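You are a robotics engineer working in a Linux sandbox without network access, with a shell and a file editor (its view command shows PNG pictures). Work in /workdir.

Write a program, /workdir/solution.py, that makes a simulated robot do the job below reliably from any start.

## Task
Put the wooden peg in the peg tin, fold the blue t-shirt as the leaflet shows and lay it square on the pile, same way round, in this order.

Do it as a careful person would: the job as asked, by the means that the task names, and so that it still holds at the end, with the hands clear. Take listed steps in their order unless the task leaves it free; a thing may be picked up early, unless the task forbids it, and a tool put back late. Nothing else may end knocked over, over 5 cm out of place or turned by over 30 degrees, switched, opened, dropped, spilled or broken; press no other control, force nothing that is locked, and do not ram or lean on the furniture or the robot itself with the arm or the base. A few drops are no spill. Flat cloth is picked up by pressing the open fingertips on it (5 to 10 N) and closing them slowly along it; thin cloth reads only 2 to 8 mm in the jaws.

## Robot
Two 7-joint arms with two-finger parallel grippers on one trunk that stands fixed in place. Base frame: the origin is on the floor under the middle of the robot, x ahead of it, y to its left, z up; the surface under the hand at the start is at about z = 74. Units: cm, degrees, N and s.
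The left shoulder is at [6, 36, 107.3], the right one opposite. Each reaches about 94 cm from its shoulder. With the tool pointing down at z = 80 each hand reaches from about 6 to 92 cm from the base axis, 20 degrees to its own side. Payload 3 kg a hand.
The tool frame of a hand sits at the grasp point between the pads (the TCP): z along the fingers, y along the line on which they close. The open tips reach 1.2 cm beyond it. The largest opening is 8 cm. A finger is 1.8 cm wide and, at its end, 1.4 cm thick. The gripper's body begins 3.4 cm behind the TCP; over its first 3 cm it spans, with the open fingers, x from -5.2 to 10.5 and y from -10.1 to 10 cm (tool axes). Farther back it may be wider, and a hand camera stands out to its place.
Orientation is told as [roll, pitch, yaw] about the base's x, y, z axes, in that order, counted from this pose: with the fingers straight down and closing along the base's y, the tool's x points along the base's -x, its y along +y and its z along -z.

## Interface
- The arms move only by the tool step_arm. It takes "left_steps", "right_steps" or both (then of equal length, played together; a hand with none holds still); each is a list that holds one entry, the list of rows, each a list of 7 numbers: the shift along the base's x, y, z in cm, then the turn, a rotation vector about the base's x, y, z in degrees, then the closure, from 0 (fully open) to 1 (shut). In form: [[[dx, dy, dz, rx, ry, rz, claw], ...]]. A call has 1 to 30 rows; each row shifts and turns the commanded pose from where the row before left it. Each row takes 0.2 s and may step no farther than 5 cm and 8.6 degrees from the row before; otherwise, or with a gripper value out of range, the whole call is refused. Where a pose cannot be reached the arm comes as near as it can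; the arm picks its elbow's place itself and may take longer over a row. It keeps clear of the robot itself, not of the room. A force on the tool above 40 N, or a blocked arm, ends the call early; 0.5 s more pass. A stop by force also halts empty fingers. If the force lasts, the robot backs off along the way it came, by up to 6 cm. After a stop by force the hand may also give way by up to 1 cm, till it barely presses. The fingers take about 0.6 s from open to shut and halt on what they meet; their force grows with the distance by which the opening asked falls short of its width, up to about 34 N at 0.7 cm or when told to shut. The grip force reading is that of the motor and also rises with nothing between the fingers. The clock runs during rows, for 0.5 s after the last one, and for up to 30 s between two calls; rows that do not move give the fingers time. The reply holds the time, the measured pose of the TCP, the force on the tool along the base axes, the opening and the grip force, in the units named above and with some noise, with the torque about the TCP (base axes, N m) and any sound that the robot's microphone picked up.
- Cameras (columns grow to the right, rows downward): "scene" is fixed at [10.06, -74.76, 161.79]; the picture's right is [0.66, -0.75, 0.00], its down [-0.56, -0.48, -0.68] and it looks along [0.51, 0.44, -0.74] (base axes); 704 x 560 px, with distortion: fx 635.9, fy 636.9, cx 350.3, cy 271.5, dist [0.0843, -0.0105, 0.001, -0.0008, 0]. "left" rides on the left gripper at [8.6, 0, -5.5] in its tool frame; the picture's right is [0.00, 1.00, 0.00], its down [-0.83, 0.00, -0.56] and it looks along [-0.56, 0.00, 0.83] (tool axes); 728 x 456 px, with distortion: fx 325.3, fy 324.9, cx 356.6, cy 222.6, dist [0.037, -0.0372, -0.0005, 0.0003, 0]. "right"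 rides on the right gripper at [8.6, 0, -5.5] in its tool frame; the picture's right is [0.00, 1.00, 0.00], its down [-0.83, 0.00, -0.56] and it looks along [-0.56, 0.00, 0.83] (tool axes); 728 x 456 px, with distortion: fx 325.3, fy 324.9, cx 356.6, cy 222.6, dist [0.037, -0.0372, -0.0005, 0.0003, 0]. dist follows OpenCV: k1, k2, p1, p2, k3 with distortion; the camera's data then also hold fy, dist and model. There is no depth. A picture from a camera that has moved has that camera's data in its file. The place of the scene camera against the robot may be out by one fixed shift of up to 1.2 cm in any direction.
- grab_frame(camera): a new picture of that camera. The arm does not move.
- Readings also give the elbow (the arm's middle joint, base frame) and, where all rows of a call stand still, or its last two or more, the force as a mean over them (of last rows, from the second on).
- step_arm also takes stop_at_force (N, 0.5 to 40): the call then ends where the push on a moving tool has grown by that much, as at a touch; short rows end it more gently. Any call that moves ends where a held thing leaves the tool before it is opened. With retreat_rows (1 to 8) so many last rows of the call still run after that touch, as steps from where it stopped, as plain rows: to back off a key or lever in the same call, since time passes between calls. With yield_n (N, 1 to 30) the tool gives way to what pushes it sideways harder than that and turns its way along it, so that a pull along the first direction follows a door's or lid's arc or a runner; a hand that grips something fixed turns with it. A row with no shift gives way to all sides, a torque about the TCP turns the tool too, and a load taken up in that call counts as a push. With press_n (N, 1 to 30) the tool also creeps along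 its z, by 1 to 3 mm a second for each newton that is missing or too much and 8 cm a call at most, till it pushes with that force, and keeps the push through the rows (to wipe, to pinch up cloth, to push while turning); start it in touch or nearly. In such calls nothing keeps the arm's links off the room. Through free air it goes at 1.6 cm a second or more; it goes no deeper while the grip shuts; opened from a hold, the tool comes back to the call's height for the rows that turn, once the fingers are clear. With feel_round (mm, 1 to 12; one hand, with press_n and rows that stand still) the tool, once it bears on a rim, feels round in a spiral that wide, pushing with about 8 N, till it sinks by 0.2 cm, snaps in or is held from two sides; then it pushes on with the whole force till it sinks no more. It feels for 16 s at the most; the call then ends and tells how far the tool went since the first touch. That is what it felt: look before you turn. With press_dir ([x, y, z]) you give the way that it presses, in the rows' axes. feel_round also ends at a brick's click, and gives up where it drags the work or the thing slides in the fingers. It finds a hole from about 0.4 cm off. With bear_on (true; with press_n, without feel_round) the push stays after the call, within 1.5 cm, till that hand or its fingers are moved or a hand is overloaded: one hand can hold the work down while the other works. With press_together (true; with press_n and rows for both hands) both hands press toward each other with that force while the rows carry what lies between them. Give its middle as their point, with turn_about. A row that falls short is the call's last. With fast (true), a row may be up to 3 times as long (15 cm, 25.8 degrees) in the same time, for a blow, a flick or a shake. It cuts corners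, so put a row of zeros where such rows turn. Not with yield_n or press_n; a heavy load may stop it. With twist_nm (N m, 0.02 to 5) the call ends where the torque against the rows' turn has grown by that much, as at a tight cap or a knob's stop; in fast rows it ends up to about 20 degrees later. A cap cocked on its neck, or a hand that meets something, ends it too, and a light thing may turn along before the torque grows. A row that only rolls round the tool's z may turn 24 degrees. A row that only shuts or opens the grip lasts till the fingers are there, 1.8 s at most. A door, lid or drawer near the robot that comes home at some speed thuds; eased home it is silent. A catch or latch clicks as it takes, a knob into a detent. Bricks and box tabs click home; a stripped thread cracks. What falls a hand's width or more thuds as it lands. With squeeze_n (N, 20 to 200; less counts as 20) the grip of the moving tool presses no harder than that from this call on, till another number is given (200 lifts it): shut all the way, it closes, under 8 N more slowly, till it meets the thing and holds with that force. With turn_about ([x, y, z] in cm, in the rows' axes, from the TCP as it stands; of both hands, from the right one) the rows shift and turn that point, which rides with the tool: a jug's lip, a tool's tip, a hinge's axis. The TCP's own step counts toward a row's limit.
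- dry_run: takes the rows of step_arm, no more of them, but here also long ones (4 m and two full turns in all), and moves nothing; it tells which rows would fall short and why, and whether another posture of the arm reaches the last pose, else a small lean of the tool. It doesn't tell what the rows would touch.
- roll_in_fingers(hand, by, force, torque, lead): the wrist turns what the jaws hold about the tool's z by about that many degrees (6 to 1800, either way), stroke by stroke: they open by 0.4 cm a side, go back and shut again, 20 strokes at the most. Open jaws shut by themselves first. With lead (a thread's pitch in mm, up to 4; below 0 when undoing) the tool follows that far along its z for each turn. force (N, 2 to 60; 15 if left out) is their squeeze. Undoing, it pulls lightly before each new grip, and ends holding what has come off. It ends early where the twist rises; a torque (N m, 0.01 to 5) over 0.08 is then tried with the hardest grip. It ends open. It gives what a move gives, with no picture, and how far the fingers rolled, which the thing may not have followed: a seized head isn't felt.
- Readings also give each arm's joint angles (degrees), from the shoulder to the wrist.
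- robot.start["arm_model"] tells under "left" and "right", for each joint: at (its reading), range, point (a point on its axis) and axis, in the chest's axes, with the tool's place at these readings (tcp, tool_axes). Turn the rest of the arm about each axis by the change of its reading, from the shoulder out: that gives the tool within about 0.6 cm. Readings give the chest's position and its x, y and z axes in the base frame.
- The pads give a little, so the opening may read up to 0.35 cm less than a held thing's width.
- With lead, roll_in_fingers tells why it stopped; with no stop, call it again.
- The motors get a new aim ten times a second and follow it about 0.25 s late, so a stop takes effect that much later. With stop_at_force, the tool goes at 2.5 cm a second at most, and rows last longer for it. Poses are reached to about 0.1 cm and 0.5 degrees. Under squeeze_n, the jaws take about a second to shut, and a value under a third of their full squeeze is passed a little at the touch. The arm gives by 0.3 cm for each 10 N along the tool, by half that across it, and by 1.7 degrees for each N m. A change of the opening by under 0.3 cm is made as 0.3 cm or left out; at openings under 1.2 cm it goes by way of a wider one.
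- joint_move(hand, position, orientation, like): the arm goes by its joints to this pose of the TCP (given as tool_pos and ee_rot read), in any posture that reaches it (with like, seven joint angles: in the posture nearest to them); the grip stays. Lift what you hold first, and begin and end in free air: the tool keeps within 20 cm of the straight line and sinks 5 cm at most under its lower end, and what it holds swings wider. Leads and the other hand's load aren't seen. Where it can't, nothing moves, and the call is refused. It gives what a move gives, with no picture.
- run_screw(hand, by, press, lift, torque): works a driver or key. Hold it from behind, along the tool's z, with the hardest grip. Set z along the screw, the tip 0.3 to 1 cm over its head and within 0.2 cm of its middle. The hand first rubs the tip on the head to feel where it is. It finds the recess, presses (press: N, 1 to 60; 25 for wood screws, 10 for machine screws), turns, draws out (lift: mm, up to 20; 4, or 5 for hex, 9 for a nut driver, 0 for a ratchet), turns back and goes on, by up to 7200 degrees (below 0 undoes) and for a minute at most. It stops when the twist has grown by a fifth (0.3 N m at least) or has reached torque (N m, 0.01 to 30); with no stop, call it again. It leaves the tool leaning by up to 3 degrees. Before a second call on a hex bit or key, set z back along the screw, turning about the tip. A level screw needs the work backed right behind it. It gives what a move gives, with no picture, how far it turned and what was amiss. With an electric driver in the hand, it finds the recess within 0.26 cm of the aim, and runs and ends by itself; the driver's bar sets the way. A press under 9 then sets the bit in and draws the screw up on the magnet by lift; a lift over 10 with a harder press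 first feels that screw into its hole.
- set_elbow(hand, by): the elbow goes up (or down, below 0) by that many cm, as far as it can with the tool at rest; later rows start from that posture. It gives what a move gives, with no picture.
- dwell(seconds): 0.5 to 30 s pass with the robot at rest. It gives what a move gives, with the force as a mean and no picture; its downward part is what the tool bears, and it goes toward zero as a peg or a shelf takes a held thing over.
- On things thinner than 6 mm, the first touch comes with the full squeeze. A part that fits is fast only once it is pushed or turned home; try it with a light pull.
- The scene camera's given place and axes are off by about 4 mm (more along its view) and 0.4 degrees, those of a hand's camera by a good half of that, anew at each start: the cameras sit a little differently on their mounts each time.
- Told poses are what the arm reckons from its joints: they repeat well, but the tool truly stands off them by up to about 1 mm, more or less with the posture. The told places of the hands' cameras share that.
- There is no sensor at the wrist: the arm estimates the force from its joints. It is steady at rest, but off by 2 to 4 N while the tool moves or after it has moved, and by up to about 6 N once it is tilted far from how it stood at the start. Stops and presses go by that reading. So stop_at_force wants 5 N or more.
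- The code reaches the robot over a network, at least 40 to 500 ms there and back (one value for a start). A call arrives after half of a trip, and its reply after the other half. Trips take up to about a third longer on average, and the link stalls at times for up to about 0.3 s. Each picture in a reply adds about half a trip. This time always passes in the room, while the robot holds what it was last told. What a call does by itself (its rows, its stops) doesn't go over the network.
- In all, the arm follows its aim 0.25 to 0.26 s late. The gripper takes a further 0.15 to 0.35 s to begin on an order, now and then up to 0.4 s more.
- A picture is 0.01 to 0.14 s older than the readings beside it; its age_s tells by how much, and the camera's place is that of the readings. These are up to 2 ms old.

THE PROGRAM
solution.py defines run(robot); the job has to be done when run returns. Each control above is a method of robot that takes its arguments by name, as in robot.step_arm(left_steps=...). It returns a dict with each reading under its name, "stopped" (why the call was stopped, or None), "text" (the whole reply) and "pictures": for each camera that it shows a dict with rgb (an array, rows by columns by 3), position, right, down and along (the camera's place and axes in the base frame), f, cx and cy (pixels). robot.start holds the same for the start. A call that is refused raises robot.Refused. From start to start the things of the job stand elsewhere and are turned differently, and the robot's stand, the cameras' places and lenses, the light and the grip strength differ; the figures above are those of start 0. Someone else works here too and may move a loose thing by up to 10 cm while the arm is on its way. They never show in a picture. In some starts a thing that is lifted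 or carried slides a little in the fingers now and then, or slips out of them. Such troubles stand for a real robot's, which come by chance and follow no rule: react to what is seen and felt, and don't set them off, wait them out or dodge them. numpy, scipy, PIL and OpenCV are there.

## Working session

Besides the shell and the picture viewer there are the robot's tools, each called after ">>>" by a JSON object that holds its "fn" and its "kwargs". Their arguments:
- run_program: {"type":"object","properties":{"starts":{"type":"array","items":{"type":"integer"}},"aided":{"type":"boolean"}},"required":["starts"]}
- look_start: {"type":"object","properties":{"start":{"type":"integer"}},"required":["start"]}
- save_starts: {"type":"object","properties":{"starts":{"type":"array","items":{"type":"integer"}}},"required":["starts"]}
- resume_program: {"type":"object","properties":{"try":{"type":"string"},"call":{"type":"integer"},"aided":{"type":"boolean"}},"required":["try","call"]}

Start 0 reads:
t: 0.0
left_tool_pos: [53.71, 21.25, 106.46]
left_ee_rot: [0.0, 0.0, 0.2]
left_wrist_force: [0.0, 0.0, 0.0]
left_ft_torque: [0.0, 0.0, 0.0]
left_finger_gap: 7.99
left_finger_force: 0.1
left_joint angles: [10.0, -7.8, 7.0, 128.5, 1.1, 59.2, 16.6]
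left_elbow: [9.6, 34.3, 139.7]
right_tool_pos: [55.33, -23.04, 101.97]
right_ee_rot: [0.0, 0.0, 0.1]
right_wrist_force: [0.0, 0.0, 0.0]
right_ft_torque: [0.0, 0.0, 0.0]
right_finger_gap: 7.99
right_finger_force: 0.1
right_joint angles: [9.9, -3.0, 4.8, 130.1, 0.3, 52.9, 14.4]
right_elbow: [12.31, -34.21, 139.31]
chest position: [-0.01, 0.01, 107.29]
chest axes: [[1.0, 0.0004, 0.0], [-0.0004, 1.0, 0.0], [0.0, 0.0, 1.0]]
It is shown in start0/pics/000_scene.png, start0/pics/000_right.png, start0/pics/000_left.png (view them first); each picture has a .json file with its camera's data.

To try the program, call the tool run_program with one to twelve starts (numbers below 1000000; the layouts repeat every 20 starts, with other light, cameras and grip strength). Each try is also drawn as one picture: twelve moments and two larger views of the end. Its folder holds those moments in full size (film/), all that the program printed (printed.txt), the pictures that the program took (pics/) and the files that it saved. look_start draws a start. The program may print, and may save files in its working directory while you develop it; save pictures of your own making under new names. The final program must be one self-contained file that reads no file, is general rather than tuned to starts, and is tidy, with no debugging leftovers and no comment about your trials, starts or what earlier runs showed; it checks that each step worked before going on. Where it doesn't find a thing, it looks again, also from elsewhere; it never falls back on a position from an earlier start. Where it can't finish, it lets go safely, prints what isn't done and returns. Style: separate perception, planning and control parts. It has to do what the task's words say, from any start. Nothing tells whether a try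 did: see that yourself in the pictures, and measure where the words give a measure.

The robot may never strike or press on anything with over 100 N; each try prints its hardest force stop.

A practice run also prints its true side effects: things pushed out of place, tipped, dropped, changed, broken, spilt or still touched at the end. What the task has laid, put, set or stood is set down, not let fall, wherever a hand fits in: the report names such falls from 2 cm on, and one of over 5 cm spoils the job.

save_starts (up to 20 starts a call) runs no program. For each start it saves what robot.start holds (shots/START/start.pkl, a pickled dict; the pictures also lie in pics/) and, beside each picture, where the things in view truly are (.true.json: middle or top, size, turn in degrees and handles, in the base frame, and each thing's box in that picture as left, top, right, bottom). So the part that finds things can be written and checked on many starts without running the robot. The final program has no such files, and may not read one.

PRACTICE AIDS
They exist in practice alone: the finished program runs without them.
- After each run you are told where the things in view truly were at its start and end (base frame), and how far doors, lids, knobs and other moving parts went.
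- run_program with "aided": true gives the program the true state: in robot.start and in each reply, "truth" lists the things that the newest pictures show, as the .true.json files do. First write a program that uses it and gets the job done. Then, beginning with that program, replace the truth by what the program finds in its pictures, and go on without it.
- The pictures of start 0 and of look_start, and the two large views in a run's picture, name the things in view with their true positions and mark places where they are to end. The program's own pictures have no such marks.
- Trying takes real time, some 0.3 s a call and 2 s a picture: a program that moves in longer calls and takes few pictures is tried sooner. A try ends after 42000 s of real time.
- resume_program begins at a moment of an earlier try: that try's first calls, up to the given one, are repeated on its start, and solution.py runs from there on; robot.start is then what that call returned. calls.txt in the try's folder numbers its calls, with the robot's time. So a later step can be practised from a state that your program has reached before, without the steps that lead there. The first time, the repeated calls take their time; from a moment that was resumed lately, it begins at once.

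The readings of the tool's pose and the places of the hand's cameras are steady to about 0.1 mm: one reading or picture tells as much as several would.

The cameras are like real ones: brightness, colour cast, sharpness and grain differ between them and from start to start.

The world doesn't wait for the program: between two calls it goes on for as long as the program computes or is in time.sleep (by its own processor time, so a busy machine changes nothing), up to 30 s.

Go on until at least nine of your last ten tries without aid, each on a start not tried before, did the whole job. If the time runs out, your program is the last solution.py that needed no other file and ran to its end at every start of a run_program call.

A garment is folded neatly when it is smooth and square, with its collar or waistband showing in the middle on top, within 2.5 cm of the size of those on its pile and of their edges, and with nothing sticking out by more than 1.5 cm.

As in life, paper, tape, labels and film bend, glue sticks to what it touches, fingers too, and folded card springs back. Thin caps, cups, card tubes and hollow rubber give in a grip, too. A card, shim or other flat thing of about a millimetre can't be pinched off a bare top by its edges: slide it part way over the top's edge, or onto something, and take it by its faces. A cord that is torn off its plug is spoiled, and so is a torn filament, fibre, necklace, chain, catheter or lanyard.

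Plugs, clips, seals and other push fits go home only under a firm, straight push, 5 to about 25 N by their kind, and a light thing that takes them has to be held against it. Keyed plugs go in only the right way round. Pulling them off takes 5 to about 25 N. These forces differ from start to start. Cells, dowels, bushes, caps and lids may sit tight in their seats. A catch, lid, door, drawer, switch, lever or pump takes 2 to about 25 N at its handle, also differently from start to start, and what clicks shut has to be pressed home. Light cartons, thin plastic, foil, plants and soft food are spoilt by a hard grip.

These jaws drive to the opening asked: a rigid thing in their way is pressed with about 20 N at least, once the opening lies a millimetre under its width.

```bash
cd /workdir; ls -laR . | head -50; for f in start0/pics/*.json; do echo $f; cat $f; echo; done; nproc; free -g; python3 -c "import cv2, scipy, numpy; print(cv2.__version__, scipy.__version__, numpy.__version__)"; pip list 2>/dev/null
```

```text
.:
total 16
drwxr-xr-x  4 agent agent 4096 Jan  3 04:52 .
drwxr-xr-x 22 root  root  4096 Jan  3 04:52 ..
drwxr-xr-x  2 agent agent 4096 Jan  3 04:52 pics
drwxr-xr-x  3 agent agent 4096 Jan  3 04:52 start0

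./pics:
total 8
drwxr-xr-x 2 agent agent 4096 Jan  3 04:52 .
drwxr-xr-x 4 agent agent 4096 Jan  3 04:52 ..

./start0:
total 12
drwxr-xr-x 3 agent agent 4096 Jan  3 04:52 .
drwxr-xr-x 4 agent agent 4096 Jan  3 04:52 ..
drwxr-xr-x 2 agent agent 4096 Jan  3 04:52 pics

./start0/pics:
total 1396
drwxr-xr-x 2 agent agent   4096 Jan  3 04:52 .
drwxr-xr-x 3 agent agent   4096 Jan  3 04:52 ..
-rw-r--r-- 1 agent agent    271 Jan  1  1970 000_left.json
-rw-r--r-- 1 agent agent 400876 Jan  1  1970 000_left.png
-rw-r--r-- 1 agent agent    267 Jan  1  1970 000_right.json
-rw-r--r-- 1 agent agent 409912 Jan  1  1970 000_right.png
-rw-r--r-- 1 agent agent    275 Jan  1  1970 000_scene.json
-rw-r--r-- 1 agent agent 590495 Jan  1  1970 000_scene.png
start0/pics/000_left.json
{"position": [45.19, 21.24, 111.83], "right": [-0.0038, 1.0, 0.0016], "down": [0.8268, 0.0023, 0.5624], "along": [0.5624, 0.0035, -0.8268], "f": 325.3, "cx": 356.6, "cy": 222.6, "fy": 324.9, "dist": [0.037, -0.0372, -0.0005, 0.0003, 0], "model": "radial", "age_s": 0.081}
start0/pics/000_right.json
{"position": [46.67, -22.91, 107.43], "right": [-0.0016, 1.0, 0.001], "down": [0.827, 0.0007, 0.5622], "along": [0.5622, 0.0018, -0.827], "f": 325.3, "cx": 356.6, "cy": 222.6, "fy": 324.9, "dist": [0.037, -0.0372, -0.0005, 0.0003, 0], "model": "radial", "age_s": 0.1}
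start0/pics/000_scene.json
{"position": [10.06, -74.76, 161.79], "right": [0.6565, -0.7543, 0.0], "down": [-0.5555, -0.4835, -0.6765], "along": [0.5103, 0.4441, -0.7365], "f": 635.9, "cx": 350.3, "cy": 271.5, "fy": 636.9, "dist": [0.0843, -0.0105, 0.001, -0.0008, 0], "model": "radial", "age_s": 0.096}
2
               total        used        free      shared  buff/cache   available
Mem:               3           0           3           0           0           3
Swap:              0           0           0
4.12.0 1.16.1 2.3.5
```

View /workdir/start0/pics/000_scene.png

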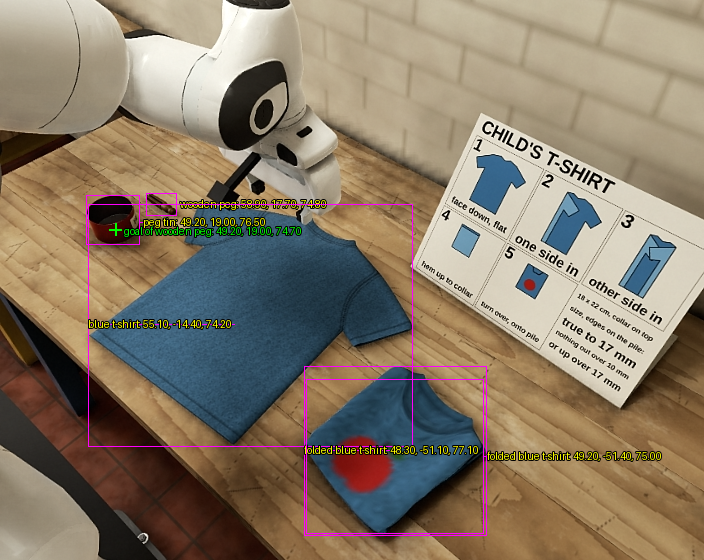

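View /workdir/start0/pics/000_right.png

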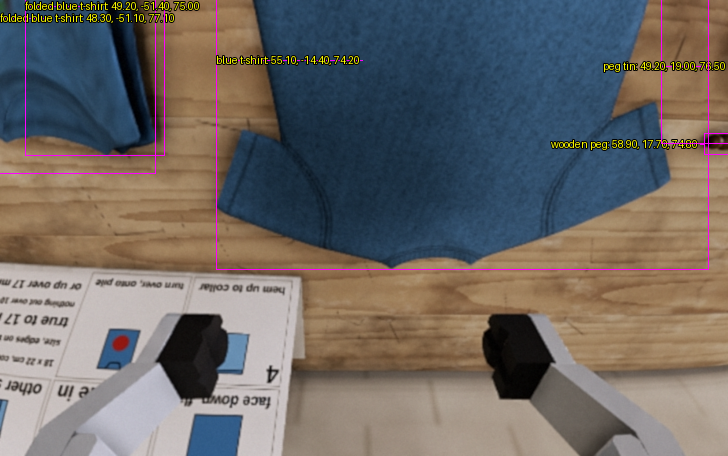

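View /workdir/start0/pics/000_left.png

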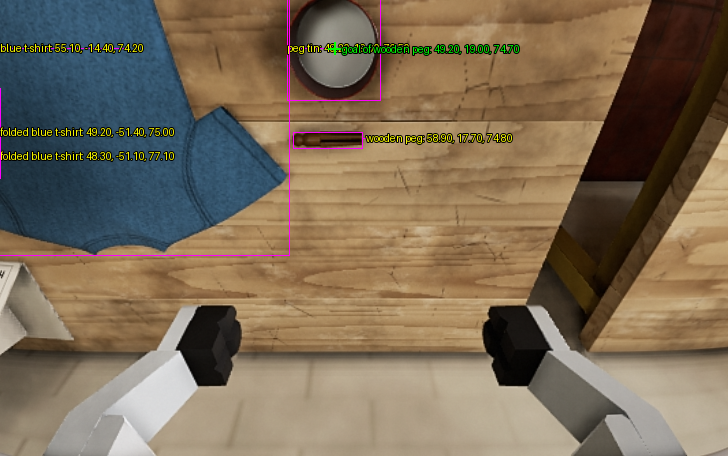

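>>> {"fn": "save_starts", "kwargs": {"starts": [0,1,2,3,4,5,6,7,8,9]}}

```text
shots/0: start.pkl, pics/000_scene.true.json, pics/000_right.true.json, pics/000_left.true.json
shots/1: start.pkl, pics/000_scene.true.json, pics/000_right.true.json, pics/000_left.true.json
shots/2: start.pkl, pics/000_scene.true.json, pics/000_right.true.json, pics/000_left.true.json
shots/3: start.pkl, pics/000_scene.true.json, pics/000_right.true.json, pics/000_left.true.json
shots/4: start.pkl, pics/000_scene.true.json, pics/000_right.true.json, pics/000_left.true.json
shots/5: start.pkl, pics/000_scene.true.json, pics/000_right.true.json, pics/000_left.true.json
shots/6: start.pkl, pics/000_scene.true.json, pics/000_right.true.json, pics/000_left.true.json
shots/7: start.pkl, pics/000_scene.true.json, pics/000_right.true.json, pics/000_left.true.json
shots/8: start.pkl, pics/000_scene.true.json, pics/000_right.true.json, pics/000_left.true.json
shots/9: start.pkl, pics/000_scene.true.json, pics/000_right.true.json, pics/000_left.true.json
```

```bash
cd /workdir; mkdir -p tmp; python3 -c "
import cv2,numpy as np
im=cv2.imread('start0/pics/000_scene.png')
src=np.float32([[482,113],[735,232],[622,408],[412,266]])
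dst=np.float32([[0,0],[1200,0],[1200,800],[0,800]])
cv2.imwrite('tmp/leaf.png',cv2.warpPerspective(im,cv2.getPerspectiveTransform(src,dst),(1200,800),flags=cv2.INTER_CUBIC))
"
```

```text
(no output)
```

View /workdir/tmp/leaf.png

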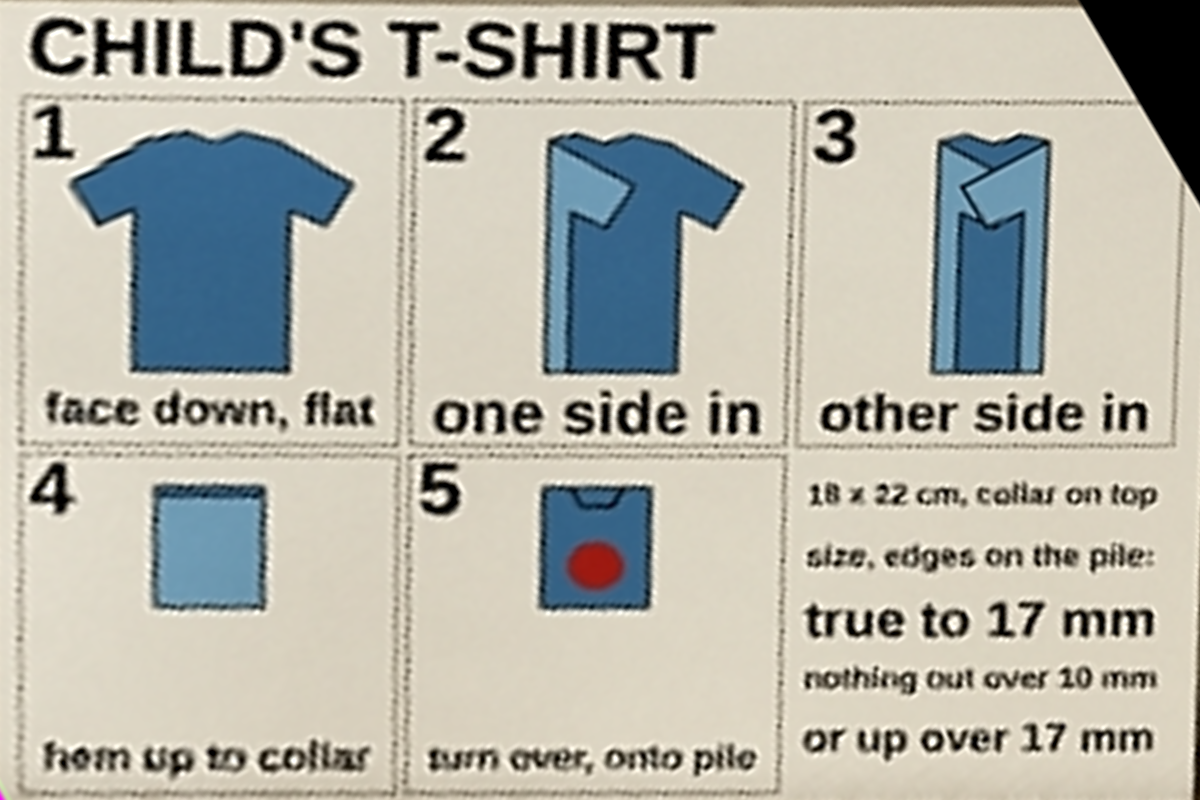

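>>> {"fn": "save_starts", "kwargs": {"starts": [10,11,12,13,14,15,16,17,18,19]}}

```text
shots/10: start.pkl, pics/000_scene.true.json, pics/000_right.true.json, pics/000_left.true.json
shots/11: start.pkl, pics/000_scene.true.json, pics/000_right.true.json, pics/000_left.true.json
shots/12: start.pkl, pics/000_scene.true.json, pics/000_right.true.json, pics/000_left.true.json
shots/13: start.pkl, pics/000_scene.true.json, pics/000_right.true.json, pics/000_left.true.json
shots/14: start.pkl, pics/000_scene.true.json, pics/000_right.true.json, pics/000_left.true.json
shots/15: start.pkl, pics/000_scene.true.json, pics/000_right.true.json, pics/000_left.true.json
shots/16: start.pkl, pics/000_scene.true.json, pics/000_right.true.json, pics/000_left.true.json
shots/17: start.pkl, pics/000_scene.true.json, pics/000_right.true.json, pics/000_left.true.json
shots/18: start.pkl, pics/000_scene.true.json, pics/000_right.true.json, pics/000_left.true.json
shots/19: start.pkl, pics/000_scene.true.json, pics/000_right.true.json, pics/000_left.true.json
```

```bash
cd /workdir; cat shots/0/pics/000_scene.true.json; echo; python3 -c "
import pickle,pprint
d=pickle.load(open('shots/0/start.pkl','rb'))
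for k,v in d.items():
    if k=='pictures':
        for c,p in v.items(): print(c,{a:(b if a!='rgb' else b.shape) for a,b in p.items()})
    else: print(k,v)
import cv2,numpy as np
for j in range(0,20,6):
    ims=[cv2.imread(f'shots/{i}/pics/000_scene.png') if i<20 else np.zeros((560,704,3),np.uint8) for i in range(j,j+6)]
    cv2.imwrite(f'tmp/m{j}.png',np.vstack([np.hstack(ims[:3]),np.hstack(ims[3:])]))
"
```

```text
{"time_s": 0.0, "things": [{"name": "wooden peg", "centre": [58.9, 17.7, 74.8], "size": [1.6, 8.2, 1.6], "yaw": 1.0, "tilt": 2, "foot_top_z": [73.8, 75.7], "box": [146, 193, 176, 215]}, {"name": "peg tin", "centre": [49.2, 19.0, 76.5], "size": [8.4, 8.4, 5.0], "yaw": 58.0, "tilt": 0, "foot_top_z": [74.0, 79.0], "box": [86, 195, 139, 244]}, {"name": "blue t-shirt", "centre": [55.1, -14.4, 74.2], "corners": [[30.8, 0.5, 74.2], [33.2, -32.7, 74.2], [68.4, -38.8, 74.3], [64.8, 11.6, 74.3]], "top_z": 74.8, "own_corners": [[33.2, -32.7, 74.2], [30.8, 0.5, 74.2], [64.8, 11.6, 74.3], [68.4, -38.8, 74.3]], "lies_open": 1.0, "neck": [75.3, -13.0, 74.2], "box": [88, 204, 412, 446]}, {"name": "folded blue t-shirt", "centre": [48.3, -51.1, 77.1], "size": [18.9, 22.9, 2.1], "yaw": -99.0, "tilt": 0, "foot_top_z": [76.1, 78.2], "box": [304, 366, 486, 535]}, {"name": "folded blue t-shirt", "centre": [49.2, -51.4, 75.0], "size": [18.9, 22.9, 2.1], "yaw": -101.0, "tilt": 0, "foot_top_z": [73.8, 76.2], "box": [306, 379, 483, 533]}]}
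stopped None
text t: 0.0
left_tool_pos: [53.71, 21.25, 106.46]
left_ee_rot: [0.0, 0.0, 0.2]
left_wrist_force: [0.0, 0.0, 0.0]
left_ft_torque: [0.0, 0.0, 0.0]
left_finger_gap: 7.99
left_finger_force: 0.1
left_joint angles: [10.0, -7.8, 7.0, 128.5, 1.1, 59.2, 16.6]
left_elbow: [9.6, 34.3, 139.7]
right_tool_pos: [55.33, -23.04, 101.97]
right_ee_rot: [0.0, 0.0, 0.1]
right_wrist_force: [0.0, 0.0, 0.0]
right_ft_torque: [0.0, 0.0, 0.0]
right_finger_gap: 7.99
right_finger_force: 0.1
right_joint angles: [9.9, -3.0, 4.8, 130.1, 0.3, 52.9, 14.4]
right_elbow: [12.31, -34.21, 139.31]
chest position: [-0.01, 0.01, 107.29]
chest axes: [[1.0, 0.0004, 0.0], [-0.0004, 1.0, 0.0], [0.0, 0.0, 1.0]]
t 0.0
left_tool_pos [53.71, 21.25, 106.46]
left_ee_rot [0.0, 0.0, 0.2]
left_wrist_force [0.0, 0.0, 0.0]
left_ft_torque [0.0, 0.0, 0.0]
left_finger_gap 7.99
left_finger_force 0.1
left_joint angles [10.0, -7.8, 7.0, 128.5, 1.1, 59.2, 16.6]
left_elbow [9.6, 34.3, 139.7]
right_tool_pos [55.33, -23.04, 101.97]
right_ee_rot [0.0, 0.0, 0.1]
right_wrist_force [0.0, 0.0, 0.0]
right_ft_torque [0.0, 0.0, 0.0]
right_finger_gap 7.99
right_finger_force 0.1
right_joint angles [9.9, -3.0, 4.8, 130.1, 0.3, 52.9, 14.4]
right_elbow [12.31, -34.21, 139.31]
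chest position [-0.01, 0.01, 107.29]
chest axes [[1.0, 0.0004, 0.0], [-0.0004, 1.0, 0.0], [0.0, 0.0, 1.0]]
scene {'position': array([ 10.06, -74.76, 161.79]), 'right': array([ 0.6565, -0.7543,  0.    ]), 'down': array([-0.5555, -0.4835, -0.6765]), 'along': array([ 0.5103,  0.4441, -0.7365]), 'f': 635.9, 'cx': 350.3, 'cy': 271.5, 'fy': 636.9, 'dist': array([ 0.0843, -0.0105,  0.001 , -0.0008,  0.    ]), 'model': 'radial', 'age_s': 0.096, 'rgb': (560, 704, 3)}
right {'position': array([ 46.67, -22.91, 107.43]), 'right': array([-0.0016,  1.    ,  0.001 ]), 'down': array([8.270e-01, 7.000e-04, 5.622e-01]), 'along': array([ 0.5622,  0.0018, -0.827 ]), 'f': 325.3, 'cx': 356.6, 'cy': 222.6, 'fy': 324.9, 'dist': array([ 0.037 , -0.0372, -0.0005,  0.0003,  0.    ]), 'model': 'radial', 'age_s': 0.1, 'rgb': (456, 728, 3)}
left {'position': array([ 45.19,  21.24, 111.83]), 'right': array([-0.0038,  1.    ,  0.0016]), 'down': array([0.8268, 0.0023, 0.5624]), 'along': array([ 0.5624,  0.0035, -0.8268]), 'f': 325.3, 'cx': 356.6, 'cy': 222.6, 'fy': 324.9, 'dist': array([ 0.037 , -0.0372, -0.0005,  0.0003,  0.    ]), 'model': 'radial', 'age_s': 0.081, 'rgb': (456, 728, 3)}
arm_model {'left': {'at': [10.01, -7.77, 6.98, 128.51, 1.07, 59.23, 16.56], 'range': [[-164.0, 164.0], [-99.0, 99.0], [-164.0, 164.0], [6.0, 174.0], [-164.0, 164.0], [-33.0, 179.0], [-209.0, 119.0]], 'point': [[6.0, 36.0, 0.0], [6.0, 36.0, 0.0], [1.8, 36.74, 31.31], [9.61, 34.34, 32.42], [45.27, 23.71, 19.84], [45.27, 23.71, 19.84], [53.71, 21.24, 9.14]], 'axis': [[0.0, 0.0, -1.0], [0.1738, 0.9848, 0.0], [0.1331, -0.0235, -0.9908], [0.291, 0.9566, 0.0164], [-0.8242, 0.242, 0.5119], [0.2819, 0.9594, 0.0004], [0.0002, -0.0005, 1.0]], 'slides': [False, False, False, False, False, False, False], 'tcp': [53.71, 21.24, -0.86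], 'tool_axes': [[-1.0, -0.0033, 0.0002], [-0.0033, 1.0, 0.0005], [-0.0002, 0.0005, -1.0]]}, 'right': {'at': [9.9, -3.01, 4.78, 130.14, 0.33, 52.88, 14.42], 'range': [[-164.0, 164.0], [-99.0, 99.0], [-164.0, 164.0], [6.0, 174.0], [-164.0, 164.0], [-33.0, 179.0], [-209.0, 119.0]], 'point': [[6.0, -36.0, 0.0], [6.0, -36.0, 0.0], [4.36, -36.29, 31.56], [12.33, -34.2, 31.99], [46.79, -25.25, 15.38], [46.79, -25.25, 15.38], [55.3, -23.05, 4.68]], 'axis': [[0.0, 0.0, 1.0], [-0.1719, 0.9851, 0.0], [-0.0518, -0.009, 0.9986], [-0.2533, 0.9674, -0.0044], [0.7719, 0.1993, -0.6037], [-0.2499, 0.9683, 0.0002], [-0.0003, 0.0001, -1.0]], 'slides': [False, False, False, False, False, False, False], 'tcp': [55.3, -23.05, -5.32], 'tool_axes': [[-1.0, -0.001, 0.0003], [-0.001, 1.0, 0.0001], [-0.0003, 0.0001, -1.0]]}}
```

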